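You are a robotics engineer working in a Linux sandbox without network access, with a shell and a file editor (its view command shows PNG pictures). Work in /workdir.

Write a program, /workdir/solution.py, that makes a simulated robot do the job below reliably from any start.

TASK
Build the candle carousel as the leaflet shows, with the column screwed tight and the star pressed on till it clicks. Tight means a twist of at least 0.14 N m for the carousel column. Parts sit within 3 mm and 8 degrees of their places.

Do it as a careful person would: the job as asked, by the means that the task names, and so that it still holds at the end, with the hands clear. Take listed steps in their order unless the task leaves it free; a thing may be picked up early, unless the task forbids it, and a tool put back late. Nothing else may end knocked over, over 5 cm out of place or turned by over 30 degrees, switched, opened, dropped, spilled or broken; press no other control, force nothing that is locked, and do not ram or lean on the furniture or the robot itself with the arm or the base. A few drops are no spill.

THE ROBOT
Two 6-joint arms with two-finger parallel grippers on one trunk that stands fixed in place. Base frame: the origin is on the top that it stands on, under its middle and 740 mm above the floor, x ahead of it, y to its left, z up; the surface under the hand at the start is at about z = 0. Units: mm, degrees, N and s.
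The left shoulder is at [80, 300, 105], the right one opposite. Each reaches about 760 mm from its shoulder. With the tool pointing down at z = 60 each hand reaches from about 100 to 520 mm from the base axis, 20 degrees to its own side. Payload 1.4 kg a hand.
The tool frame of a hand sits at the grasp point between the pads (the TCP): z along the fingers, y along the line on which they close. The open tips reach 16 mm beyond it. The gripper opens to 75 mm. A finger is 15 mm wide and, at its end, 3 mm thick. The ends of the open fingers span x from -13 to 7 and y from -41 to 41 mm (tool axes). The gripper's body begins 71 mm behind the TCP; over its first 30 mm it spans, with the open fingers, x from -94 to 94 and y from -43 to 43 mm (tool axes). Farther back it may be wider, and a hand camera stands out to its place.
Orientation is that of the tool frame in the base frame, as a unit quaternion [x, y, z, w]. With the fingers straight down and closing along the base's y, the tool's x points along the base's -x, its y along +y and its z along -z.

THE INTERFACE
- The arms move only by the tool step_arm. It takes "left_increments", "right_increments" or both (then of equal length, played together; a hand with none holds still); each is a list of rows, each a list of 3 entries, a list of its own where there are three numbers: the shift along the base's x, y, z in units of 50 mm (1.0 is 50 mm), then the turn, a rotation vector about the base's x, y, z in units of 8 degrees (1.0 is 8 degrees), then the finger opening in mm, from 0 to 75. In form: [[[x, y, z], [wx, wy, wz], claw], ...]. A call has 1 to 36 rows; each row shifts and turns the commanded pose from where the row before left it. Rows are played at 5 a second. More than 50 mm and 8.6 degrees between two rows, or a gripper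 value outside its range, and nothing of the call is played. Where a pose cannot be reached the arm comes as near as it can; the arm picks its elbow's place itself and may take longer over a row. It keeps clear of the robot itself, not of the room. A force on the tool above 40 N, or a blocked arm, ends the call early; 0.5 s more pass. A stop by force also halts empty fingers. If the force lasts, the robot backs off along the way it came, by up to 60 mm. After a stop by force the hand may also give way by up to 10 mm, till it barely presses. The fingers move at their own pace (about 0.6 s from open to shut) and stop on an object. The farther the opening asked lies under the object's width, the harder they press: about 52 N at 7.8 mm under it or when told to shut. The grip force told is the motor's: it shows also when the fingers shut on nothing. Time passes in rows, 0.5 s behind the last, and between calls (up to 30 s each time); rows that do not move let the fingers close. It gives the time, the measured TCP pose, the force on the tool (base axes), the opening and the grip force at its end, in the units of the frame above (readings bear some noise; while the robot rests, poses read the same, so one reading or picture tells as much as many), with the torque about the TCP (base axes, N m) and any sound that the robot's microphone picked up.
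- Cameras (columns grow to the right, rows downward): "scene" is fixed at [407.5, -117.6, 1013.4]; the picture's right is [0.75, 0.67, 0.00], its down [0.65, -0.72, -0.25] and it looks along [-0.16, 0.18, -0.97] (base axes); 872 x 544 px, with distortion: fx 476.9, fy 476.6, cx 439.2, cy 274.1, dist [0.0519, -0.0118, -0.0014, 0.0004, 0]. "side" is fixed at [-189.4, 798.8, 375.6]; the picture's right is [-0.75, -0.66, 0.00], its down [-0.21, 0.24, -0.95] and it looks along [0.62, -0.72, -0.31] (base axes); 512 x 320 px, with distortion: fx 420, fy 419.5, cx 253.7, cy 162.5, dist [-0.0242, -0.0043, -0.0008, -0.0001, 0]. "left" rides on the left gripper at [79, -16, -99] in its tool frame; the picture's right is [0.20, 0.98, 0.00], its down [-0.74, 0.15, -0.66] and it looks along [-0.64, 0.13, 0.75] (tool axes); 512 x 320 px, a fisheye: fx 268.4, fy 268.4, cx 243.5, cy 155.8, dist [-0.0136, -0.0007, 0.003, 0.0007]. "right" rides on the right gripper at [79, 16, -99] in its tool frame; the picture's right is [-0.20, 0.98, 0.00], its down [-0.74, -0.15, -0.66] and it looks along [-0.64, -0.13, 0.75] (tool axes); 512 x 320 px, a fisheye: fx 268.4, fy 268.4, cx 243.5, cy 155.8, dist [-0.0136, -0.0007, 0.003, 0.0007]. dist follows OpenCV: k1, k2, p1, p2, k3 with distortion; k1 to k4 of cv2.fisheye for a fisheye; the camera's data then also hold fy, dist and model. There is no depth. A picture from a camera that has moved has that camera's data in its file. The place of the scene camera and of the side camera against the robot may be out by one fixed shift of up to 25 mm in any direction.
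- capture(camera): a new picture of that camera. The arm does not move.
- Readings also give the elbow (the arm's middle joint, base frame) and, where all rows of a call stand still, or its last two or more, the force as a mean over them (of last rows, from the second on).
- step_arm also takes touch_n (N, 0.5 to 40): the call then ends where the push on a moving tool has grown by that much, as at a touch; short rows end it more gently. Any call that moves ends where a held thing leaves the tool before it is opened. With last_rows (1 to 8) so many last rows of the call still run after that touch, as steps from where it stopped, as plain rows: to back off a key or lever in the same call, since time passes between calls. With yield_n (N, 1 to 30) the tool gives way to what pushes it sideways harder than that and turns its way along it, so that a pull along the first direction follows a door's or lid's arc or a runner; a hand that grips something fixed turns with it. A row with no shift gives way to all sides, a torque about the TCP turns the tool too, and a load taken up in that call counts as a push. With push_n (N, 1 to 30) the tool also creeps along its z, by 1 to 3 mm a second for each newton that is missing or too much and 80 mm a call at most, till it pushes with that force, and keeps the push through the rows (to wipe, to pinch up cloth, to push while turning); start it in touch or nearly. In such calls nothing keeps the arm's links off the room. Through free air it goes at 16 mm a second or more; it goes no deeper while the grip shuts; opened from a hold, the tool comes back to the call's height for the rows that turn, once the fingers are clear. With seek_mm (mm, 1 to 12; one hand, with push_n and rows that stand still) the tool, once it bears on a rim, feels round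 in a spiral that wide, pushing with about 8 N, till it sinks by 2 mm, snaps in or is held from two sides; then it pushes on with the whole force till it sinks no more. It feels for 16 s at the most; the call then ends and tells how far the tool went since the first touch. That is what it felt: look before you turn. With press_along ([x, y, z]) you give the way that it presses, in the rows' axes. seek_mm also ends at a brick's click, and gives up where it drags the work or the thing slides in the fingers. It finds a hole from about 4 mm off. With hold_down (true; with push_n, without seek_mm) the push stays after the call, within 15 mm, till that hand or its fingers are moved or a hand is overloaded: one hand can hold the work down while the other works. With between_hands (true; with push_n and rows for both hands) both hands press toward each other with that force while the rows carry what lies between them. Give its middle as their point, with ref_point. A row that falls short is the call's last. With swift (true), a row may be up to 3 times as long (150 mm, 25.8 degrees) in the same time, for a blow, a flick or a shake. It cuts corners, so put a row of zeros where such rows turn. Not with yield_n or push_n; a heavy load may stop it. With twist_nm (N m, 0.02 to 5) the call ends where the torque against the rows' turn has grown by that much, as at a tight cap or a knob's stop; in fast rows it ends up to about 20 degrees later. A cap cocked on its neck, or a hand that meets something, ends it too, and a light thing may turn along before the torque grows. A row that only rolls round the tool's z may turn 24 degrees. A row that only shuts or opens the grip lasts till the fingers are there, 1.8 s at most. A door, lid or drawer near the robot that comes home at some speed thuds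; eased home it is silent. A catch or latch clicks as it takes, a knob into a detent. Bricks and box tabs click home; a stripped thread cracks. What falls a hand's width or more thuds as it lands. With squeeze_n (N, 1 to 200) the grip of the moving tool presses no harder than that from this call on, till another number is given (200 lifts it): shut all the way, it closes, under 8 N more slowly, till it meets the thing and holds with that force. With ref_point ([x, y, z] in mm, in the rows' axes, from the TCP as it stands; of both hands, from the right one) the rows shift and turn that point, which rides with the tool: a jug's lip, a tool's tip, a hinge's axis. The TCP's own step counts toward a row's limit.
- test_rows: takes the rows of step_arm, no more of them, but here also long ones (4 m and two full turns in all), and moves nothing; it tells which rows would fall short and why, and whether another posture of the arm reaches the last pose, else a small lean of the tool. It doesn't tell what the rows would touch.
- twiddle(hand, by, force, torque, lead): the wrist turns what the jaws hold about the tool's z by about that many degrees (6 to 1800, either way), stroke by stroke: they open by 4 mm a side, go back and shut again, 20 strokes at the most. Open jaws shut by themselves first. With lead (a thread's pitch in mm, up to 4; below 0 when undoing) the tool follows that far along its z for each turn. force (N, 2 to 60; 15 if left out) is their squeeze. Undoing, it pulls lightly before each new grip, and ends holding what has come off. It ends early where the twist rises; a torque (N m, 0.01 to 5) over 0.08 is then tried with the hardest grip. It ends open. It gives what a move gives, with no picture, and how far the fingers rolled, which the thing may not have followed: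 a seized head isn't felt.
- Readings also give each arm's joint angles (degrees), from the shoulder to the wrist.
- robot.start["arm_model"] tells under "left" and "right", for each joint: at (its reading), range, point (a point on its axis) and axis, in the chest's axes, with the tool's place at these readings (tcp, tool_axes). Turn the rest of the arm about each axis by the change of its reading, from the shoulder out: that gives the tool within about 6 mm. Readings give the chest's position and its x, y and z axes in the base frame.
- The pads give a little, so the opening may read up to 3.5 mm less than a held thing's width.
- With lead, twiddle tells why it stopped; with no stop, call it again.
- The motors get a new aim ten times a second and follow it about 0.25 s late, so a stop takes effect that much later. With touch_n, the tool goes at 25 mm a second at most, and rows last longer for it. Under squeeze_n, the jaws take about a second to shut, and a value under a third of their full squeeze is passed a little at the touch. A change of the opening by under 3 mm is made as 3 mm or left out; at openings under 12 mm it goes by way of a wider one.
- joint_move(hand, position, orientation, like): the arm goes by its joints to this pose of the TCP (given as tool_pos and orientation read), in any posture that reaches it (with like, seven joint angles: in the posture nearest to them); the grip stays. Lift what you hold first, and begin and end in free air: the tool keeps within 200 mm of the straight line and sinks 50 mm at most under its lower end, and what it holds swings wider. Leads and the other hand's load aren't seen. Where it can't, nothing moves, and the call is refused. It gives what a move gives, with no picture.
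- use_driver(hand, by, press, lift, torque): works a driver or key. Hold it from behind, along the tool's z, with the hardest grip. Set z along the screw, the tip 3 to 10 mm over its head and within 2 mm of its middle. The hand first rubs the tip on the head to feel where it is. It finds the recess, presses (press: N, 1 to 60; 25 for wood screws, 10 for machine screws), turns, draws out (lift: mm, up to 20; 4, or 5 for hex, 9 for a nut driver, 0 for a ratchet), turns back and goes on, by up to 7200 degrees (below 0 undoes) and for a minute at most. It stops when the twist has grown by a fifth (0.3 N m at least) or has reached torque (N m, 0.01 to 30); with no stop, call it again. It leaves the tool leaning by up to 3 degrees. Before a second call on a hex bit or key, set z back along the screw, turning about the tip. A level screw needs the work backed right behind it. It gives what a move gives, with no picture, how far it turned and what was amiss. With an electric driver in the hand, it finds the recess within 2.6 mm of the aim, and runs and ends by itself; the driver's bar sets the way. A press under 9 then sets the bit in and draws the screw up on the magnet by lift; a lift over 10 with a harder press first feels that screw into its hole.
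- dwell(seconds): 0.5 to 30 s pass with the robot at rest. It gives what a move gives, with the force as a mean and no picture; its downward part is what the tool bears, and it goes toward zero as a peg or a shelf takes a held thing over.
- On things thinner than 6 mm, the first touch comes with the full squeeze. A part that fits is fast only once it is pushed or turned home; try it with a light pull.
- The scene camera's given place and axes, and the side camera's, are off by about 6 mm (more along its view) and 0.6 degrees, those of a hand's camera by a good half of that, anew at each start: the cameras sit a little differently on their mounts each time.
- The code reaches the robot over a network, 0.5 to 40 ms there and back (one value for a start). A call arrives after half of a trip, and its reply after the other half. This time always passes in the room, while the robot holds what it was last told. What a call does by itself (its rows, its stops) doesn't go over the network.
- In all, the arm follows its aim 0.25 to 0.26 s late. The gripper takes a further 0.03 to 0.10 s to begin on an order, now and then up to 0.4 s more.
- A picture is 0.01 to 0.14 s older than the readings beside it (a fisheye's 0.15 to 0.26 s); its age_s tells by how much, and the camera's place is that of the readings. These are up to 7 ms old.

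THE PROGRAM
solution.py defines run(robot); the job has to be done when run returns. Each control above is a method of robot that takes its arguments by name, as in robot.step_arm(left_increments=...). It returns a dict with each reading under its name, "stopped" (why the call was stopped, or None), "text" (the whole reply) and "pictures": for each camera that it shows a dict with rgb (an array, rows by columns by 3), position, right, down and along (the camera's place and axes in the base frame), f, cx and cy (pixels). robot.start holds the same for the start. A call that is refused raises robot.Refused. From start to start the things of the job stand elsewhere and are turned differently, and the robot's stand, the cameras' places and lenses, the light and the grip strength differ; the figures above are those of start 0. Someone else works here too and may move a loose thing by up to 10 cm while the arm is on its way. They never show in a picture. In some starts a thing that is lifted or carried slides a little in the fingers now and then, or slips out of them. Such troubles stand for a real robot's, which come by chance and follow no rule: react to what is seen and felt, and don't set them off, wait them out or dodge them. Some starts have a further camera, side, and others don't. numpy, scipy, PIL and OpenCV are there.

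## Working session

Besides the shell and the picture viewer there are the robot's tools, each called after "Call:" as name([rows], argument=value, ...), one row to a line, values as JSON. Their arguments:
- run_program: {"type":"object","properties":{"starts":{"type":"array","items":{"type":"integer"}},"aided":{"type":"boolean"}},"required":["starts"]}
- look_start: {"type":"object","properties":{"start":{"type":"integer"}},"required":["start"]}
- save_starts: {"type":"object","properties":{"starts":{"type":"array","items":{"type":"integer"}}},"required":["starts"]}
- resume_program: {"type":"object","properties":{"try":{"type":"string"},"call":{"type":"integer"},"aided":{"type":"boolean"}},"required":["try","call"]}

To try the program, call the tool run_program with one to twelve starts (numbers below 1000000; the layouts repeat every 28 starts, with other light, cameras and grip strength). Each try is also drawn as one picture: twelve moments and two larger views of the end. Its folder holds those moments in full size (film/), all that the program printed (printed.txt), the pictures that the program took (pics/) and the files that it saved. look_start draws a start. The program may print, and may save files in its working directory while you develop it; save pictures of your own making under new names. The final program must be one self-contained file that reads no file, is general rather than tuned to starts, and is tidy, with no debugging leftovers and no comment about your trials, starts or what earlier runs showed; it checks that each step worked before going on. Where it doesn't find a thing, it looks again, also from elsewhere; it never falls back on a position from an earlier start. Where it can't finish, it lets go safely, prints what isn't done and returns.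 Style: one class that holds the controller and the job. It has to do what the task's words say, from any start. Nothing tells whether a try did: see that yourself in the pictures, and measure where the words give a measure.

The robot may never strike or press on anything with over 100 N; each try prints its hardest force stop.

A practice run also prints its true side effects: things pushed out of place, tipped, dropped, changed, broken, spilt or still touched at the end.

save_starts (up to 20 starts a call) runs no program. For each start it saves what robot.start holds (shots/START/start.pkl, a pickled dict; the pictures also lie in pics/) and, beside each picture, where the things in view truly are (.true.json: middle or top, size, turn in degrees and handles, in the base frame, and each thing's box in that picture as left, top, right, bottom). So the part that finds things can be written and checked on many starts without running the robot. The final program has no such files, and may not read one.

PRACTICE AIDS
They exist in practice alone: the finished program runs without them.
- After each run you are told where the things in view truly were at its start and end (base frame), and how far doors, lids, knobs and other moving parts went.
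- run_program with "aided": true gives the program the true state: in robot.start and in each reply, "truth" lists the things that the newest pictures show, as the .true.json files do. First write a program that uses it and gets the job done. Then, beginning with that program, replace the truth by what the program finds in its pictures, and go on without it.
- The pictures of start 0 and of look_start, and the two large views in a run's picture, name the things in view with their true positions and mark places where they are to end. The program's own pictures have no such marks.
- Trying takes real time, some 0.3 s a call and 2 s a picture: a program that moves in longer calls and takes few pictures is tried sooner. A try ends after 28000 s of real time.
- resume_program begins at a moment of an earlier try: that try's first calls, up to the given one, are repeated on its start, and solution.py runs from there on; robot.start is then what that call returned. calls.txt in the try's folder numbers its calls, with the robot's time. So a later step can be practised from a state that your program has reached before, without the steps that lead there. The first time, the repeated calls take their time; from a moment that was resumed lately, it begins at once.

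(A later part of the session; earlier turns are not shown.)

```bash
cd /workdir && wc -l src/*.py && cat src/d_move.py
```

```text
   363 src/a_geometry.py
   155 src/b_parts.py
   264 src/c_see.py
   335 src/d_move.py
   313 src/e_find.py
   549 src/f_job.py
  1979 total
    # ------------------------------------------------------------ room to move

    @staticmethod
    def angles(hand, T):
        """The joint readings at which the hand is truly at T."""
        offset, sag, play = hand.errors
        q = inverse(hand.arm, inv(hand.parent.local) @ T @ inv(hand.local)) - offset - play
        return q - sag * loads(hand.arm, q)

    @staticmethod
    def balls(hand, q, opening=None, load=None):
        """Balls that cover the arm, the hand and its load (a thing and its pose in the hand).

        The fingers' heels are covered also where they are once the fingers have shut on a part.
        """
        opening = hand.gap if opening is None else opening
        offset, sag, _ = hand.errors
        tool, points, axes = forward(hand.arm, q + offset + sag * loads(hand.arm, q))
        finger = np.vstack([FINGER_BALLS, FINGER_BALLS[-8:] - (0, 9, 0, 0)]) + (0, opening / 2, 0, 0)
        own = [finger, finger * (1, -1, 1, 1), PALM_BALLS, CAMERA_BALLS * (1, -hand.sign, 1, 1)]
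        if load is not None:
            skin = carry(load[1], load[0].kind.body.skin)
            own.append(np.c_[skin, np.ones(len(skin))][::len(skin) // 40 + 1])
        own = np.vstack(own)
        links = [points[..., a, :] + t * (points[..., a + 1, :] - points[..., a, :])
                 for a, t in [(0, 0), *product((1, 2), (0, 0.2, 0.4, 0.6, 0.8)), (3, 0)]]
        links.append(points[..., 4, :] + 18 * hand.sign * axes[..., 4, :])
        centres = np.concatenate([carry(tool @ hand.local, own[:, :3]), np.stack(links, -2)], -2)
        return carry(hand.parent.local, centres), np.r_[own[:, 3], 43, 52, np.full(len(links) - 2, 43)]

    def other(self, hand):
        return self.right if hand is self.left else self.left

    @staticmethod
    def load(hand):
        """What a hand holds, if anything, with its pose in the hand."""
        return hand.held and (hand.held, hand.held.local)

    def surroundings(self, hand, without=(), other_at=None):
        """What a hand has to keep clear of: the things, the mast and the other arm at some angles."""
        skins = [carry(self.pose(thing), thing.kind.body.skin) for thing in self.things
                 if thing.parent not in self.hands and thing is not self.mat and thing not in without]
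        other = self.other(hand)
        postures = np.atleast_2d(other.q if other_at is None else other_at)
        centres, radii = self.balls(other, postures, 75, self.load(other))
        kept = (radii > 11) | (np.arange(len(radii)) % 8 == 0)
        robot = np.c_[centres[:, kept].reshape(-1, 3), np.tile(radii[kept], len(centres))]
        return Record(tree=cKDTree(np.vstack(skins)), robot=robot, margin=9 if self.troubles else 18,
                      mat=inv(self.pose(self.mat)))

    @staticmethod
    def room(around, centres, radii):
        """The distance of each ball from the things and the robot, and from the table or the mat."""
        things = around.tree.query(centres, distance_upper_bound=85)[0]
        mast = norm(centres[..., :2]) - 55
        flat = centres.reshape(-1, 3)
        squares = np.sum(flat ** 2, 1)[:, None] - 2 * flat @ around.robot[:, :3].T + np.sum(around.robot[:, :3] ** 2, 1)
        robot = (np.sqrt(abs(squares)) - around.robot[:, 3]).min(1).reshape(things.shape) - around.margin
        beyond = abs(carry(around.mat, centres) - (0, 0, 4)) - (400, 150, 4)
        ground = np.minimum(centres[..., 2], norm(np.maximum(beyond, 0)) + np.minimum(beyond.max(-1), 0))
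        return np.minimum(np.minimum(things, robot), mast) - radii, ground - radii

    def clearance(self, hand, q, around, opening=None, load=None, low=False):
        """The least room round the arm at some angles. With low, the fingers may all but touch the table."""
        centres, radii = self.balls(hand, q, opening, load)
        things, ground = self.room(around, centres[:, :-13], radii[:-13])
        elbow = self.room(around, centres[:, -10:], radii[-10:])[0]
        own = norm(centres[:, :-13, None] - centres[:, None, -13:-8]).min(2) - radii[:-13] - 55
        ground = ground * np.where(low & (radii[:-13] < 10), 4, 1)
        return np.min([things.min(1), ground.min(1), elbow.min(1), own.min(1)], 0)

    @staticmethod
    def slack(hand, q):
        """How far the joints are from their limits, and from postures that the arm could not take.

        The wrist bends down less far when it is also bent to a side.
        """
        limits = np.minimum(q - hand.arm.limits[0], hand.arm.limits[1] - q).min(-1)
        wrist = 93 - np.minimum(abs(q[..., 4] - 90) / 5, 7) - q[..., 3] - hand.errors[0, 3]
        return np.min([limits, wrist] + [abs(q - posture).max(-1) - 6 for posture in hand.refused], 0)

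    def strain(self, hand, poses, around, opening=None, load=None, low=False, wish=14.0, spare=4.0):
        """The cost of each row of tool poses: infinite if one is out of reach or touches something."""
        q = self.angles(hand, poses)
        slack = self.slack(hand, q).min(-1)
        costs, fit = np.full(slack.shape, np.inf), slack > spare
        if fit.any():
            batches = np.array_split(q[fit].reshape(-1, 6), fit.sum() // 100 + 1)
            room = np.concatenate([self.clearance(hand, batch, around, opening, load, low) for batch in batches])
            room = room.reshape(fit.sum(), -1).min(1)
            wrist = np.sum(((q[fit][:, 0, 4:] - (90, 0)) / (45, 130)) ** 2, 1)
            stretch = np.maximum((58 - q[fit][..., 2].min(1)) / 12, 0) ** 2
            crowding = 6 * np.maximum(1 - room / wish, 0) ** 2
            costs[fit] = np.where(room > spare * 0.6, crowding + 8 / slack[fit] + wrist + stretch, np.inf)
        return costs

    def varied(self, costs):
        """Costs with some chance in them after a trouble, so that the next attempt goes another way."""
        return costs + self.dice.uniform(0, min(len(self.troubles), 3), costs.shape)

    def way(self, hand, a, b, step):
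        """Angles from a to b, so close that no part of the hand goes more than a step between them."""
        moved = norm(np.diff(self.balls(hand, np.linspace(a, b, 4))[0], axis=0)).sum(0).max()
        return np.linspace(a, b, int(max(moved / step, abs(b - a).max() / 6)) + 2)

    def waypoints(self, hand, ends):
        """Joint angles worth passing: drawn back or lifted from either end, folded up, and strewn between."""
        dice = np.random.default_rng(0)
        lift, back = grid((0, 35, 80, 140), (0, 45, 100))[1:].T
        drawn = frame(np.outer(lift, UP)) @ forward(hand.arm, ends)[0][:, None] @ frame(-np.outer(back, UP))
        folded = np.c_[np.linspace(*ends[:, 0], 3), np.tile(self.folded(hand)[1:], (3, 1))]
        between = ends[0] + dice.uniform(-0.5, 1.5, (130, 1)).clip(0, 1) * (ends[1] - ends[0])
        widths = dice.uniform(0.2, 1.2, (130, 1))
        strewn = between + widths * dice.normal((0, -22, -4, 6, 0, 0), (14, 20, 16, 18, 6, 10), (130, 6))
        points = np.vstack([inverse(hand.arm, drawn).reshape(-1, 6), folded, strewn])
        return points[self.slack(hand, points) > 4]

    def route(self, hand, goal):
        """Corners of a free way in joint space from where the hand is to a goal, if there is one."""
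        around, load, ends = self.surroundings(hand), self.load(hand), np.array([hand.q, goal])
        tight, tips = self.clearance(hand, ends, around, load=load), forward(hand.arm, ends)[0][:, :3, 3]

        def clear(q, margin):
            away = norm(forward(hand.arm, q)[0][:, None, :3, 3] - tips)
            needed = np.minimum((tight - 2 + margin / 150 * away).min(1), margin)
            return self.clearance(hand, q, around, load=load) > needed

        points = self.waypoints(hand, ends)
        for margin in (22, 10):
            nodes = np.vstack([ends, points[clear(points, margin)]])
            lengths, passed = norm((nodes[:, None] - nodes) * (6, 6, 5, 3, 2, 1)) + 25, set()
            for _ in range(150):
                before, path = dijkstra(lengths, indices=1, return_predecessors=True)[1], [0]
                while path[-1] > 1 or len(path) == 1:
                    path.append(before[path[-1]])
                if path[-1] < 0:
                    break
                for a, b in zip(path, path[1:]):
                    if (a, b) not in passed and not all(
                            clear(self.way(hand, nodes[a], nodes[b], step), margin).all() for step in (60, 10)):
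                        lengths[a, b] = lengths[b, a] = np.inf
                        lengths[[node for node in (a, b) if node > 1]] += 30
                        break
                    passed.add((a, b))
                else:
                    return nodes[path]
        return None

    # ------------------------------------------------------------ moving

    def play(self, hand, commands, **options):
        """Sends commanded joint angles as rows; returns why it stopped, if it did."""
        rows = []
        for T in forward(hand.arm, np.clip(commands, *hand.arm.limits + [[0.5], [-0.5]]))[0]:
            shift, spin = T[:3, 3] - hand.aim[:3, 3], rotvec(T[:3, :3] @ hand.aim[:3, :3].T)
            count = int(max(norm(shift) / 48, norm(spin) / 8.4)) + 1
            rows += [[(shift / count / 50).tolist(), (spin / count / 8).tolist(), float(hand.opening)]] * count
            hand.aim = T
        for first in range(0, len(rows), 36):
            reply = self.read(self.robot.step_arm(**{hand.side + "_increments": rows[first:first + 36]}, **options))
            self.clicks += len(re.findall("heard.*(click|snap)", reply["text"]))
            if reply["stopped"] or any("out of reach" in key for key in reply):
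                hand.aim = forward(hand.arm, hand.q)[0]
                return reply["stopped"] or "out of reach"
        return None

    def follow(self, hand, path, extra=0.0, free=True, **options):
        """Takes the joints along a path, leading each by its sag and friction, and then lets the lead go.

        A start that is too near the robot itself is left in one stride. After a long move the arm is given
        time to stop swinging.
        """
        start, path = hand.q, np.array([hand.q, *path])
        if abs(np.diff(path, axis=0)).max() > 25:
            raise RuntimeError(f"out of the {hand.name}'s reach")
        offset, sag, friction = hand.lag.T
        rests = path - offset - sag * loads(hand.arm, path)
        heading, commands = np.zeros(6), []
        for step, rest in zip(np.diff(path, axis=0), rests[1:]):
            heading = np.where(abs(step) > 0.01, np.sign(step), heading)
            if not commands:
                commands.append(rests[0] + heading * friction * 0.8)
            commands.append(rest + heading * (friction + extra))
        commands += [commands[-1], rests[-1]]
        stopped = self.play(hand, commands, **options)
        if stopped == "out of reach" and abs(hand.q - start).max() < 0.5 and len(commands) > 8:
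            stopped = self.play(hand, commands[4:], **options)
        if free and not stopped and abs(path[-1] - start).max() > 12:
            self.read(self.robot.dwell(seconds=0.5))
        miss = hand.q - path[-1]
        if stopped == "out of reach" and abs(miss).max() > 1.5:
            hand.refused += [hand.q, path[-1]]
        if free and (stopped not in (None, "out of reach") or abs(miss).max() > 4.5):
            raise RuntimeError(f"the {hand.name} was held up: {stopped}")
        if free and not stopped:
            self.learn_lag(hand, path[-1] - start, heading, miss - heading * extra)
        return stopped

    @staticmethod
    def learn_lag(hand, moved, heading, miss):
        """Updates each joint's offset, sag and friction from how far it came to rest off its aim."""
        hand.lag_doubt[:, 0, 0] += min(0.008 * norm(moved), 0.3) ** 2 + 0.05 ** 2
        hand.lag_doubt[:, 2, 2] += min(0.002 * norm(moved), 0.05) ** 2
        H = np.c_[np.ones(6), hand.loads, -heading]
        PH = np.einsum("jab,jb->ja", hand.lag_doubt, H)
        gain = PH / (np.sum(PH * H, 1) + SCATTER ** 2)[:, None] * (abs(moved) > 0.3)[:, None]
        hand.lag += gain * miss.clip(-1.2, 1.2)[:, None]
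        hand.lag_doubt -= gain[:, :, None] * PH[:, None]
        hand.lag[:, 0] += 0.4 * miss * (heading == 0)
        bias = hand.lag[:, 0] + hand.lag[:, 1] * hand.loads
        hand.lag[:, 0] += bias.clip(-1.8, 1.8) - bias
        hand.lag[:, 2] = hand.lag[:, 2].clip(0.1, 1.5)

    def travel(self, hand, goal):
        """Goes round everything to some joint angles; returns why it fell a little short, if it did."""
        if abs(goal - hand.q).max() < 1.5:
            return None
        corners, path = self.route(hand, goal), []
        if corners is None:
            raise RuntimeError(f"no free way for the {hand.name}")
        for a, b in zip(corners, corners[1:]):
            path += list(a + np.outer(eased(len(self.way(hand, a, b, 32))), b - a))
        return self.follow(hand, path)

    def slide(self, hand, T, step=8.0, **options):
        """Takes the hand straight toward a pose, as far as it reaches."""
        start = self.pose(hand)
        change = np.r_[T[:3, 3] - start[:3, 3], rotvec(T[:3, :3] @ start[:3, :3].T)]
        count = int(max(norm(change[:3]) / step, norm(change[3:]) / 5)) + 2
        path = self.angles(hand, np.array([nudge(start, change * t) for t in np.linspace(0, 1, count + 1)[1:]]))
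        reached = np.minimum.accumulate(self.slack(hand, path)) > min(self.slack(hand, hand.q) - 0.5, 0)
        if reached.any():
            self.follow(hand, path[reached], **options)

    def trim(self, hand, goal, point, weights, tries=8):
        """Steps single joints till the weighted error of a point in the hand is under 1 in every row.

        A joint moves in jumps and sticks again a little off its aim, so as few are moved as will do.
        Returns whether it had to move.
        """
        extra, choices, lag = np.zeros(6), grid(*[(0, 1)] * 6)[1:], hand.lag.copy()
        for attempt in range(tries):
            J = weights @ jacobian(hand.arm, hand.q, carry(forward(hand.arm, hand.q)[0], point))
            error = J @ (goal - hand.q)
            if abs(error).max() < 1:
                return attempt > 0
            used = J * choices[:, None]
            across = np.swapaxes(used, 1, 2)
            steps = np.linalg.solve(across @ used + 0.05 * np.eye(6), (across @ error)[..., None])[..., 0]
            steps = np.sign(steps) * np.maximum(abs(steps), 0.32) * choices
            costs = np.sum((error - steps @ J.T) ** 2, 1) + 0.4 * choices @ np.sum((J * SCATTER) ** 2, 0)
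            if abs(error[:3]).max() < 1 and costs.min() > error @ error:
                return attempt > 0
            step, before = steps[costs.argmin()], hand.q
            self.follow(hand, before + np.outer((1 / 2, 1), step), extra)
            extra = np.where((step != 0) & ((hand.q - before) * np.sign(step) < 0.1), extra + 0.12, 0)
            if extra.max() > 0.4:
                break
        if extra.max() > 0.4 or abs(J @ (goal - hand.q)).max() > 2.2:
            hand.lag = lag
            hand.refused.append(goal)
            raise RuntimeError(f"something is in the way of the {hand.name}")
        return True

    def press(self, hand, point, forces, done):
        """Bears straight down at a point of the hand with one force after another, till a test is passed.

        Each joint is led by as much as it gives under its share, so that the hand keeps its attitude.
        """
        offset, sag, friction = hand.lag.T
        rest = hand.q - offset - sag * hand.loads
        levers = jacobian(hand.arm, hand.q, carry(forward(hand.arm, hand.q)[0], point))[2] / RAD / 1000
        for force in forces:
            lead = -levers * force / STIFFNESS
            if done() or self.play(hand, [rest + lead + np.clip(lead, -friction, friction) / 2] * 2):
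                return

    def grip(self, hand, opening, **options):
        """Opens or shuts the fingers."""
        hand.opening = opening
        rows = [[[0, 0, 0], [0, 0, 0], float(opening)]] * (1 if opening else 4)
        self.read(self.robot.step_arm(**{hand.side + "_increments": rows}, **options))

    def stand_off(self, hand, goal):
        """Goes to some joint angles in free air; empty fingers then open wide, out of the camera's way.

        The sum of many rows strays from the commanded pose, so that is named outright here.
        """
        if abs(goal - hand.q).max() > 3 and not self.travel(hand, goal):
            with suppress(self.robot.Refused):
                self.read(self.robot.joint_move(
                    hand=hand.side, position=hand.aim[:3, 3].tolist(), like=np.insert(hand.q, 2, 0).tolist(),
                    orientation=Rotation.from_matrix(hand.aim[:3, :3]).as_quat().tolist()))
        if not hand.held and hand.opening < 75:
            self.grip(hand, 75)

    @staticmethod
    def folded(hand, outward=15, lean=0):
        """The joint angles of an arm that is folded up and turned outward."""
        return np.array([outward * hand.sign * np.sign(hand.arm.axes[0, 2]), lean - 42, 100, 70 - lean, 90, 0])

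    def parked(self, hand):
        """The joint angles of an arm at rest. It turns right away from a part that lies at its foot."""
        crowded = any(norm(self.middle(part) - hand.arm.points[0]) < 140 for part in self.things if part.kind.hold)
        return self.folded(hand, 110, 32) if crowded else self.folded(hand)

    def park(self, hand):
        self.stand_off(hand, self.parked(hand))

    def watch(self, hand, target, distances, elevations, across=None, worker_at=None, without=()):
        """Brings a hand's camera to a place with a free view of a point, if so wished across a direction.

        Tells whether there is such a place.
        """
        towards = target - hand.arm.points[0]
        bearing = np.arctan2(towards[1], towards[0]) / RAD
        distance, elevation, azimuth = grid(distances, elevations, bearing + np.arange(-75, 76, 15)).T
        sights = (turn(azimuth) @ turn(elevation, (0, 1, 0)))[:, :3, 0]
        poses = pointing(azimuth - 8 * hand.sign, 60 - elevation)
        poses[:, :3, 3] = target - distance[:, None] * sights - poses[:, :3, :3] @ hand.eye.local[:3, 3]
        costs = self.strain(hand, poses[:, None], self.surroundings(hand, other_at=worker_at), 75, wish=35)
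        around = self.surroundings(hand, without, worker_at)
        around.robot, around.margin = around.robot[around.robot[:, 3] > 11], 0
        rays = target - sights[:, None] * np.arange(25, 200, 8)[:, None]
        costs += np.maximum(12 - self.room(around, rays, 0)[0].min(1), 0) / 2
        costs += abs(distance - distances[0]) / 50 + abs(elevation - elevations[0]) / 25
        if across is not None:
            costs += 6 * (unit(sights[:, :2]) @ unit(across[:2])) ** 2
        for index in np.argsort(self.varied(costs))[:min(np.isfinite(costs).sum(), 12):3]:
            goal = self.angles(hand, poses[index])
            if self.route(hand, goal) is not None:
                self.stand_off(hand, goal)
                return True
        return False
```

```bash
cd /workdir && cat src/f_job.py
```

```text
    # ------------------------------------------------------------ planning

    def drawn_back(self):
        """The step from a grip to where the hand comes from and goes to; a shorter one will do after a trouble."""
        return frame(-UP * (30 if self.troubles else 45))

    def grip_costs(self, hand, part, poses, around, lift, mask, askew=0):
        """The cost of each grip (where the mask is set) on a part at each pose, with the way to and from it.

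        Near the table the fingers could shut on a neighbour, so there they are checked open and shut.
        """
        tools = poses[:, None] @ grips(part.kind, askew)[mask]
        rows = np.stack([tools, tools @ self.drawn_back(), frame(lift * UP) @ tools], 2)
        costs = np.full((len(poses),) + mask.shape, np.inf)
        if mask.any():
            opened = self.strain(hand, rows, around, part.kind.width + 18, low=True)
            low = np.isfinite(opened) & (tools[..., 2, 3] < 50)
            opened[low] += self.strain(hand, tools[low][:, None], around, part.kind.width, low=True, spare=3) / 20
            costs[:, mask] = opened
        return self.varied(costs)

    @staticmethod
    def alike(costs, period):
        """Each grip's least cost when the part may be turned about its axis by its period."""
        return np.tile(costs.reshape(*costs.shape[:-1], -1, period // 15).min(-2), 360 // period)

    def plan(self, part, seat):
        """Chooses a hand and a grip that bring a part to its seat, or else to a stop from where one can."""
        fit, loose, plans, ends = fitting(part.kind), not self.entered(part, seat), [], []
        here, period = self.pose(part)[None], part.kind.period if loose else 360
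        seats = self.pose(seat.host) @ seat.poses if loose else self.place_of(part, seat)[None]
        skews, best_skews = np.array([0] if part.parent else [0, -14, 14, -28, 28]), {}
        for hand in self.hands:
            around = self.surroundings(hand, [part], self.parked(self.other(hand)))
            taking = [self.grip_costs(hand, part, here, around, 30 * loose, fit & fitting(part.kind, askew), askew)[0]
                      + abs(askew) / 2 for askew in skews]
            taking, best_skews[hand.side] = np.min(taking, 0), skews[np.argmin(taking, 0)]
            giving = self.grip_costs(hand, part, seats, around, seat.above * loose, fit)
            giving = self.alike(giving + seat.costs[:len(seats), None, None], period).min(0)
            giving += seat.tilt_costs[:, None] + 1.5 * self.troubles.count(hand)
            plans.append((taking + giving, hand, None))
            ends.append((hand, around, taking, giving))
        if min(plan[0].min() for plan in plans) > 7:
            stops = self.stops(part) if loose else seats @ turn(np.arange(-75, 76, 15))
            onward = np.min([self.grip_costs(hand, part, stops, around, 30 * loose, fit & np.isfinite(giving)) + giving
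                             for hand, around, _, giving in ends], (0, 2, 3))
            for hand, around, taking, _ in ends:
                useful = fit & np.isfinite(self.alike(taking, period))
                leaving = self.alike(self.grip_costs(hand, part, stops, around, 30 * loose, useful), period)
                plans += [(rest + (taking + costs) / 3 + 3, hand, stop)
                          for rest, costs, stop in zip(onward, leaving, stops)]
        costs, hand, stop = min(plans, key=lambda plan: plan[0].min())
        if np.isinf(costs.min()):
            raise RuntimeError(f"no grip brings the {part.name} to its place")
        best = np.unravel_index(costs.argmin(), costs.shape)
        return hand, grips(part.kind, best_skews[hand.side][best])[best], stop

    def stops(self, part):
        """Free places on the mat where a part can be put down, upright or lying as it does."""
        body, mat = part.kind.body, self.pose(self.mat)
        dice = np.random.default_rng(1)
        lying = min(part.kind.rests, key=lambda tilt: abs(np.cos(tilt * RAD) - self.pose(part)[2, 2]))
        tilts = dice.choice([part.kind.rests[0], lying, lying], 600)
        poses = turn(dice.uniform(0, 360, 600)) @ turn(tilts, (1, 0, 0)) @ frame(-body.middle)
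        poses[:, :3, 3] += carry(mat, dice.uniform((-390, -140, 8), (390, 140, 8), (600, 3)))
        poses[:, 2, 3] += mat[2, 3] + 8 - carry(poses, body.skin)[..., 2].min(1)
        skins = carry(poses, body.skin[::5])
        free = self.surroundings(self.left, [part]).tree.query(skins, distance_upper_bound=40)[0].min(1) > 25
        free &= (abs(carry(inv(mat), skins)[..., :2]) < (385, 135)).all((1, 2))
        free &= norm(poses[:, :2, 3] - self.pose(self.dish)[:2, 3]) > 110
        return poses[free][:100]

    def turned_to_suit(self, hand, poses, lift, costs=0.0):
        """Of the poses in which the held part may be put down, the one that suits the arm best."""
        part = hand.held
        poses = poses @ turn(np.arange(0, 360, part.kind.period))[:, None]
        tools = poses @ inv(part.local)
        rows = np.stack([tools, tools @ self.drawn_back(), frame(lift * UP) @ tools], 2)
        around = self.surroundings(hand, other_at=self.parked(self.other(hand)))
        costs = costs + self.strain(hand, rows, around, part.kind.width + 16, low=True, spare=2)
        return poses.reshape(-1, 4, 4)[costs.argmin()] if np.isfinite(costs.min()) else None

    # ------------------------------------------------------------ handling

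    def pick(self, hand, part, grip):
        """Takes a part, looking at it on the way in."""
        self.park(self.other(hand))
        self.grip(hand, part.kind.width + 18)
        self.travel(hand, self.angles(hand, self.pose(part) @ grip @ self.drawn_back()))
        self.look([hand], part, search=[part])
        tools, around = self.pose(part) @ grip @ frame(-np.outer((4, 25), UP)), self.surroundings(hand, [part])
        if np.isinf(self.strain(hand, tools[None], around, hand.opening, low=True, spare=2)[0]):
            raise RuntimeError(f"the {part.name} needs another grip")
        self.slide(hand, self.pose(part) @ grip @ frame(-16 * UP))
        self.look([hand], part)
        self.slide(hand, self.pose(part) @ grip @ frame(-3 * UP), 4)
        self.home_in(hand, part, grip)
        self.grip(hand, 0, squeeze_n=20)
        self.take_over(hand, part)

    def lift(self, hand):
        """Lifts the held part clear and makes sure that it has come along."""
        self.slide(hand, frame(30 * UP) @ self.pose(hand), 5)
        self.check_hold(hand)
        self.look([hand], hand.held)

    def home_in(self, hand, part, grip):
        """Trims the open hand into a grip."""
        weights = np.diag(1 / np.array([1.3, 1.3, 1.1, 2, 2, 2]))
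        for _ in range(3):
            self.trim(hand, self.angles(hand, self.pose(part) @ grip), PAD, weights)
            self.look([hand], part)
            if norm(carry(self.pose(hand), PAD) - carry(self.pose(part) @ grip, PAD)) < 2.2:
                return

    def take_over(self, hand, part):
        """Takes a part as held: the pads have drawn its axis into their middle plane."""
        if not self.between_pads(hand, part):
            raise RuntimeError(f"the {hand.name} has missed the {part.name}")
        hand.held = part
        self.attach(part, hand, self.pose(part))
        axis, origin = part.local[:3, 2], part.local[:3, 3]
        middle = origin + axis * ((PAD - origin) @ axis)
        part.local = frame(middle * (1, 0, 1), swing(axis, unit(axis * (1, 0, 1)))) @ frame(-middle) @ part.local
        self.loosen(part, (1, 0.3, 1, 0.7, 2, 2), PAD, afresh=True)

    @staticmethod
    def between_pads(hand, part):
        return -4.5 < hand.gap - part.kind.width < 1.3

    def check_hold(self, hand):
        if not self.between_pads(hand, hand.held):
            raise RuntimeError(f"the {hand.held.name} has slipped from the {hand.name}")

    def release(self, hand, host=None):
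        """Opens the fingers and draws them back."""
        part, hand.held = hand.held, None
        self.attach(part, host, self.pose(part))
        self.grip(hand, part.kind.width + 16)
        self.slide(hand, self.pose(hand) @ self.drawn_back() @ frame(3 * UP), 6)

    def put_down(self, hand, stops):
        """Sets the held part down on the mat, at the best of some places."""
        part, stop = hand.held, self.turned_to_suit(hand, stops, 30)
        if stop is None:
            raise RuntimeError(f"no place to put the {part.name} down")
        self.travel(hand, self.angles(hand, frame(30 * UP) @ stop @ inv(part.local)))
        self.look([hand], part)
        self.check_hold(hand)
        self.slide(hand, frame(7 * UP) @ stop @ inv(part.local))
        self.slide(hand, frame(-3 * UP) @ stop @ inv(part.local), 2.5, free=False)
        self.release(hand)
        self.lay(part, self.pose(part))
        self.look([hand], part)

    def place_of(self, part, seat):
        """The pose on a seat that is nearest to a part's."""
        T = self.pose(part)
        places = [unspun(part.kind, place, T) for place in self.pose(seat.host) @ seat.poses]
        return min(places, key=lambda place: norm(place[:3, 3] - T[:3, 3]) - 30 * place[:3, 0] @ T[:3, 0])

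    def aim_of(self, hand, seat, height):
        """The hand's pose that has its part so high over the seat."""
        return self.place_of(hand.held, seat) @ frame(height * UP) @ inv(hand.held.local)

    def offset(self, part, seat):
        """Where a part's foot is against its seat."""
        return (inv(self.place_of(part, seat)) @ self.pose(part))[:3, 3]

    def entered(self, part, seat):
        """Whether a part is past the mouth of its seat."""
        offset = self.offset(part, seat)
        return -15 < offset[2] < seat.entry - 2.5 and norm(offset[:2]) < (2.5 if offset[2] > seat.entry - 5 else 5)

    def line_up(self, hand, seat):
        """Trims the hand till the shoulder alone would lower its part into the seat's mouth.

        Only two cameras tell how deep the part sits in the hand, so it is searched for anew at first.
        After each miss it aims a little to another side.
        """
        part, ahead = hand.held, unit((self.pose(hand) - self.pose(hand.eye))[:2, 3])
        aside = frame((*DITHER[part.misses % len(DITHER)] @ [ahead, ahead[::-1] * (-1, 1)], 0))
        for step in range(14):
            self.loosen(part, (0.3, 0.1, 0.3, 0.15, 0.4, 0.3), PAD)
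            self.look(self.hands, seat.host, part, search=[] if step else [part])
            self.check_hold(hand)
            goal = self.angles(hand, aside @ self.aim_of(hand, seat, seat.entry - 0.5))
            mouth = carry(part.local, seat.mouth * UP)
            arc = jacobian(hand.arm, goal, carry(forward(hand.arm, goal)[0], mouth))[:3, 1]
            goal[1] += 7 / arc[2]
            weights = np.eye(6)
            weights[:2, 2] = -arc[:2] / arc[2]
            weights /= np.array([0.75, 0.75, 2.5, 1.4, 1.4, 2.5])[:, None]
            if not self.trim(hand, goal, mouth, weights, 10):
                return arc[2]
        raise RuntimeError(f"the {part.name} does not come into line")

    def come_over(self, hand, seat):
        """Brings the held part over its seat, and the other hand's camera to the side of it."""
        part = hand.held
        lift, back = grid((20, 0, 45), (70, 45, 20, 0)).T
        for near in (False, True):
            pose = self.turned_to_suit(hand, self.pose(seat.host) @ seat.poses, seat.above, seat.costs)
            if pose is None:
                raise RuntimeError(f"the {part.name} sits badly in the {hand.name}")
            chosen, tool = inv(self.pose(seat.host)) @ pose, pose @ inv(part.local)
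            if not near:
                tools = frame(np.outer(seat.above + lift, UP)) @ tool @ frame(-np.outer(back, UP))
                costs = self.strain(hand, tools[:, None], self.surroundings(hand), load=self.load(hand), wish=30)
                self.travel(hand, self.angles(hand, tools[np.argmin(costs - back / 40)]))
                self.check_hold(hand)
                self.look([hand], part)
        self.stand_by(hand, seat, pose)
        self.travel(hand, self.angles(hand, frame(seat.above * UP) @ self.pose(seat.host) @ chosen @ inv(part.local)))

    def stand_by(self, hand, seat, pose):
        """Lets the other hand watch the seat, across the working hand's line of sight."""
        other, tool = self.other(hand), pose @ inv(hand.held.local)
        tools = np.array([frame(seat.above * UP) @ tool, tool, tool @ frame(-50 * UP)])
        way = np.vstack([self.angles(hand, tools), hand.q])
        target = carry(pose, (max(seat.entry - 20, seat.entry / 2) + seat.mouth) * UP)
        sight = target - (frame(seat.entry * UP) @ tool @ hand.eye.local)[:3, 3]
        self.watch(other, target, (220, 260, 300), (18, 30, 8, 42), sight, way, [seat.host])
        self.review(self.hands, self.dish, seat.host, hand.held)

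    def review(self, hands, *wanted, search=()):
        """Looks at the carousel after a touch.

        A part may have given in the fingers, the dish may have shifted, and the yoke rocks and spins freely.
        """
        self.loosen(self.dish, (0.8, 0.8, 0.05, 0.15, 0.15, 0.7))
        for thing in self.things:
            if self.rides_on(thing.parent, self.column):
                self.loosen(thing, (0.2, 0.2, 0.1, 1, 1, 2))
            elif thing.parent in self.hands:
                self.loosen(thing, (0.7, 0.2, 0.7, 0.5, 1.5, 1), PAD)
        spinning = [thing for thing in wanted if thing is self.yoke and thing.parent is self.column]
        self.look(hands, *wanted, search=[*spinning, *search])

    def enter(self, hand, seat):
        """Lowers the held part into the mouth of its seat."""
        part, rate = hand.held, self.line_up(hand, seat)
        drop = self.offset(part, seat)[2] - seat.entry + 3
        path = list(hand.q + np.outer(np.linspace(0.25, 1, 4), (0, -drop / rate, 0, 0, 0, 0)))
        deeper = [self.angles(hand, self.aim_of(hand, seat, seat.entry - depth)) for depth in (3, 5, 7, 9)]
        self.follow(hand, path + [path[-1] + q - deeper[0] for q in deeper[1:]], free=False)
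        if seat.host is not self.yoke:
            mouth = carry(part.local, seat.mouth * UP)
            self.press(hand, mouth, (3, 5, 8), lambda: self.offset(part, seat)[2] < seat.entry - 4)
        self.review(self.hands, seat.host, part)

    def lower(self, hand, seat):
        """Guides a part down to its seat for as long as it is seen to have entered.

        A bell takes the yoke round to its proper place, but stays short of bearing on it, which could
        throw the other bell off.
        """
        part, before, rocking = hand.held, np.inf, seat.host is self.yoke
        turning, depth = (self.yoke, 1.5) if rocking else (part, -3)
        for step in range(9):
            self.check_hold(hand)
            height, T = self.offset(part, seat)[2], self.pose(turning)
            twist = angle(T[:3, 2], T[:3, 0], self.place_of(turning, turning.seat)[:3, 0])
            down = (step or rocking) and (height < depth + 4.5 or before - 0.5 < height < 6)
            if down and abs(twist) < 2 or not self.entered(part, seat):
                return
            stuck = height > max(before - 1, 6)
            aim, before = self.aim_of(hand, seat, height - 25 if height > 32 else depth), height
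            self.slide(hand, T @ turn(twist * rocking) @ inv(T) @ aim, 3, free=False)
            self.review(self.hands, seat.host, part, search=[part] if stuck else [])

    def insert(self, hand, seat):
        """Gets the held part down on its seat, lifting it off again after a miss."""
        part = hand.held
        for _ in range(5):
            if not self.entered(part, seat):
                self.enter(hand, seat)
            self.lower(hand, seat)
            if self.entered(part, seat):
                return
            part.misses += 1
            self.slide(hand, self.aim_of(hand, seat, seat.entry + 12), 4, free=False)
            self.review(self.hands, seat.host, part)
        raise RuntimeError(f"the {part.name} does not go in")

    def fetch(self, part, seat):
        """Gets a part into a hand that can bring it to its seat."""
        for _ in range(4):
            hand, grip, stop = self.plan(part, seat)
            self.worker, loose = hand, not self.entered(part, seat)
            self.pick(hand, part, grip)
            if loose:
                self.lift(hand)
            if stop is None:
                return hand
            if loose:
                self.put_down(hand, stop[None])
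            else:
                self.slide(hand, stop @ inv(part.local), 4, free=False)
                self.release(hand, seat.host)
                self.look([hand], part)
        raise RuntimeError(f"the {part.name} can't be brought to its place")

    # ------------------------------------------------------------ screwing and pressing

    def circle(self, hand, column, by, down=0.0, **options):
        """Takes the hand round the column's axis, bearing down a little."""
        T, t = self.pose(column), eased(int(abs(by) / 4.5) + 2)
        tools = frame(-np.outer(np.minimum(4 * t, 1) * down, UP)) @ T @ turn(by * t) @ inv(T) @ self.pose(hand)
        return self.follow(hand, self.angles(hand, tools), **options)

    def sweep(self, hand, column):
        """How far the hand can go round the column, to the left and to the right."""
        T, turns = self.pose(column), np.arange(-120, 121, 5)
        tools = T @ turn(turns) @ inv(T) @ self.pose(hand)
        costs = self.strain(hand, tools[:, None], self.surroundings(hand, [column]), 45)
        blocked = np.r_[-125, turns[(costs > 3.5) | (self.angles(hand, tools)[:, 2] < 55)], 125]
        return blocked[blocked > 0].min() - 5, blocked[blocked < 0].max() + 5

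    def centre(self, column):
        """The thread keeps the column upright in the middle of the dish; only its height is open."""
        column.local = frame(column.local[2, 3] * UP)
        self.loosen(column, (0.2, 0.2, 0.7, 0.2, 0.2, 0.01), afresh=True)

    def regrip(self, hand, column, grip, squeeze):
        """Lets the column go, goes back round it and takes it anew; returns the turn that is then free."""
        self.grip(hand, column.kind.width + 18)
        self.centre(column)
        self.loosen(self.dish, (1.5, 1.5, 0.05, 0.1, 0.1, 3))
        back, forth = self.sweep(hand, column)
        self.circle(hand, column, back - max(back - forth - 125, 0) / 2)
        self.look(self.hands, self.dish, column, search=[self.dish])
        inside_column = inv(self.pose(column)) @ self.pose(hand)
        grip = turn(angle(UP, grip[:3, 1], inside_column[:3, 1])) @ grip
        self.trim(hand, self.angles(hand, self.pose(column) @ grip), PAD, np.diag(1 / np.array([1.5, 1.5, 3, 2, 2, 2])))
        self.grip(hand, 0, squeeze_n=squeeze)
        if not self.between_pads(hand, column):
            raise RuntimeError(f"the column is not in the {hand.name}")
        return min(-self.sweep(hand, column)[1], 125)

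    def screw(self, hand, column):
        """Runs the column down its stud with a light grip, then tightens it till the twist is measured.

        The pads slip before the thread can strip. Friction blurs the twist, so it is read over many steps.
        """
        grip, hand.held = min(grips(column.kind)[:, 0], key=lambda T: norm(T[2, :3] - column.local[:3, 2])), None
        self.attach(column, self.dish, self.pose(column))
        for _ in range(30):
            free = self.regrip(hand, column, grip, 16)
            if column.local[2, 3] < 14.9:
                break
            self.circle(hand, column, -free, 4, free=False)
        for squeeze in (36, 42, 48, 54, 60):
            self.grip(hand, 0, squeeze_n=squeeze)
            twists = []
            for _ in range(int(free / 7)):
                self.circle(hand, column, -7, 6, free=False)
                twists.append(hand.torque[2])
                if sum(twists[-5:]) / 5 > 0.2 or sum(twists[-12:]) / 12 > 0.15:
                    hand.held = column
                    self.attach(column, hand, self.pose(column))
                    self.fastened.append(column)
                    return
            free = self.regrip(hand, column, grip, squeeze)
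        raise RuntimeError("the column does not get tight")

    def click(self, hand, star):
        """Presses the star straight down, ever harder, till it clicks."""
        self.park(self.other(hand))
        self.grip(hand, 0, squeeze_n=200)
        self.press(hand, star.local[:3, 3], range(4, 37, 3), lambda: self.clicks)
        self.follow(hand, [hand.q], free=False)
        if self.clicks:
            self.fastened.append(star)

    # ------------------------------------------------------------ the job

    def vacant(self, part, host, places):
        """The places on a host that no other thing has taken; only the part's own if it is at one."""
        def at(thing, place):
            return norm((inv(self.pose(host) @ place) @ self.pose(thing))[:2, 3]) < 8 and not thing.lost

        others = [thing for thing in self.things
                  if thing.kind is part.kind and thing is not part and thing.parent is host]
        places = [place for place in places if not any(at(thing, place) for thing in others)]
        return [place for place in places if at(part, place)] or places

    def seat_of(self, part):
        """A part's seat as the leaflet shows it: the yoke between the cups, the vanes and the star in line with it.

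        The yoke had best point toward an arm, which can then take the star by its faces.
        """
        if part is self.column:
            return seat_on(self.dish, frame(18 * UP), 8, tilts=(50, 60, 66))
        if part in self.candles:
            cups = self.vacant(part, self.dish, frame([(x, y, 8) for x, y in CUPS]))
            distances = norm((self.pose(self.dish) @ cups)[:, :3, 3] - self.left.arm.points[0])
            return seat_on(self.dish, cups[distances.argmax()], 18)
        if part in self.bells:
            return seat_on(self.yoke, self.vacant(part, self.yoke, frame([(50.5, 0, 6.7), (-50.5, 0, 6.7)])), 11.3, 11)
        if part is self.yoke:
            bars, T = frame(100 * UP) @ turn((0, 90)), self.pose(self.column)
            slants = np.array([min(abs(wrap(angle(UP, bar[:3, 0], T[:3, 3] - hand.arm.points[0]), 180))
                                   for hand in self.hands) for bar in T @ bars])
            return seat_on(self.column, bars, 78, costs=(slants / 36) ** 6 - (slants.min() / 36) ** 6)
        if part is self.star:
            bar = inv(self.pose(self.column)) @ self.place_of(self.yoke, self.yoke.seat)
            if part.kind is KINDS["star by its faces"]:
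                return seat_on(self.column, frame(68.5 * UP) @ bar, 9.5, tilts=(35, 48, 74))
            spins = np.array([0, -15, 15, -30, 30])
            poses = frame(72 * UP) @ bar @ turn(spins)
            return seat_on(self.column, poses, 6, tilts=(-20, 80, 90), costs=abs(spins) / 25)
        height = 120 if part is self.collar else 142
        return seat_on(self.column, frame(height * UP), 178 - height)

    def mount(self, part):
        """Brings a part from wherever it is onto its seat, fastens it if it has to be, and lets it go."""
        host = self.seat_of(part).host
        for thing in (self.dish, host):
            if thing.lost:
                self.find(thing)
        hand = part.parent if part.parent in self.hands else None
        if not hand:
            self.find(part)
            if part is self.star:
                part.kind = KINDS["star by its faces" if part.parent is self.column else "star"]
                self.clicks *= part.parent is self.column
        seat = part.seat = self.seat_of(part)
        if not part.parent and self.entered(part, seat):
            self.attach(part, seat.host, self.pose(part))
        if not self.fault(part):
            return
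        hand = hand or self.fetch(part, seat)
        if self.entered(part, seat):
            self.stand_by(hand, seat, self.place_of(part, seat))
        else:
            self.come_over(hand, seat)
        self.insert(hand, seat)
        if part is self.column:
            self.screw(hand, part)
        if part.kind is KINDS["star by its faces"]:
            self.click(hand, part)
        self.release(hand, seat.host)
        if part is self.column:
            self.centre(part)
            seat.poses[0] = part.local
        else:
            self.loosen(part, (1, 1, 1.5, 1, 1, 3 * (part.kind.period > 15) + 0.01), afresh=True)
        self.loosen(self.dish, (2, 2, 0.05, 0.1, 0.1, 4))
        self.review(self.hands, seat.host, part)

    def fault(self, part):
        """What is wrong with a part, if anything."""
        if part.lost or not part.seat or part.parent is not part.seat.host or not self.entered(part, part.seat):
            return "is not mounted"
        if part in (self.column, self.star) and part not in self.fastened:
            return "is not fast"
        misfit = inv(self.place_of(part, part.seat)) @ self.pose(part)
        if norm(misfit[:3, 3]) > 2.6 or (abs(rotvec(misfit[:3, :3])) > (6, 6, 4.5)).any():
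            return "does not sit true"
        return None

    def back_off(self, put_down):
        """Frees the hands after some trouble. A part that has slipped out may be on its seat or on the table."""
        for hand in self.hands:
            part = hand.held
            if part and not self.between_pads(hand, part):
                hand.held, part.lost = None, True
                if norm(self.offset(part, part.seat)[:2]) < 20:
                    self.attach(part, part.seat.host, self.place_of(part, part.seat))
                else:
                    self.lay(part, frame((*self.pose(part)[:2, 3], 8)))
            if not hand.held and not hand.opening:
                self.grip(hand, min(hand.gap + 16, 75))
            if hand.held and not self.entered(part, part.seat):
                if self.pose(part)[2, 3] < 35:
                    with suppress(RuntimeError):
                        self.lift(hand)
                if put_down:
                    self.park(self.other(hand))
                    self.put_down(hand, self.stops(part))
            elif hand.held and put_down:
                self.release(hand, part.seat.host)

    def complete(self, part):
        """Works on a part till it sits as it should, or the attempts are used up."""
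        self.worker, self.troubles = None, []
        while self.fault(part) and part.attempts < 9:
            part.attempts += 1
            try:
                if self.troubles:
                    self.back_off(len(self.troubles) % 2 == 0)
                self.mount(part)
            except Exception as trouble:
                print(f"{part.name}: {trouble}")
                self.troubles.append(self.worker)
        if self.fault(part) == "is not mounted" or any(hand.held for hand in self.hands):
            raise RuntimeError(f"the {part.name} can't be mounted")

    def inspect(self, parts):
        """Looks the carousel over from both sides."""
        for hand in self.hands:
            self.park(self.other(hand))
            if self.watch(hand, carry(self.pose(self.column), 90 * UP), (330, 380, 280), (22, 32, 12), without=parts):
                with suppress(RuntimeError):
                    self.review([hand], self.dish, *parts[::-1])

    def build(self):
        """Takes the leaflet's steps in their order, and puts right what a later step has upset."""
        self.survey()
        self.candles.sort(key=lambda candle: self.pose(candle)[1, 3])
        begun = []
        for step in ([self.column], self.candles, [self.yoke], self.bells, [self.collar], [self.wheel], [self.star]):
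            begun += step
            for part in step + begun:
                self.complete(part)
            if begun[-1] in (self.bells[-1], self.star):
                self.inspect(begun)
                for part in begun:
                    self.complete(part)

    def let_go(self, hand):
        """Leaves what a hand still holds on its seat or on the mat, and folds the arm away."""
        with suppress(Exception):
            self.back_off(True)
        with suppress(Exception):
            if hand.held:
                seat = hand.held.seat
                if not self.entered(hand.held, seat):
                    lowest = carry(self.pose(hand.held), hand.held.kind.body.skin)[:, 2].min()
                    self.slide(hand, frame((4 - lowest) * UP) @ self.pose(hand), free=False, touch_n=8)
                self.release(hand, seat.host if self.entered(hand.held, seat) else None)
        with suppress(Exception):
            self.park(hand)

    def run(self):
        """Does the job, frees the hands whatever came of it, and tells what is not done."""
        try:
            self.build()
        except Exception as trouble:
            print(f"Stopped: {trouble}")
        for hand in self.hands:
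            self.let_go(hand)
        faults = [f"the {part.name} {self.fault(part)}" for part in self.things if part.kind.hold and self.fault(part)]
        print("Not done: " + ", ".join(faults) if faults else "The carousel is built.")


def run(robot):
    CarouselBuilder(robot).run()
```

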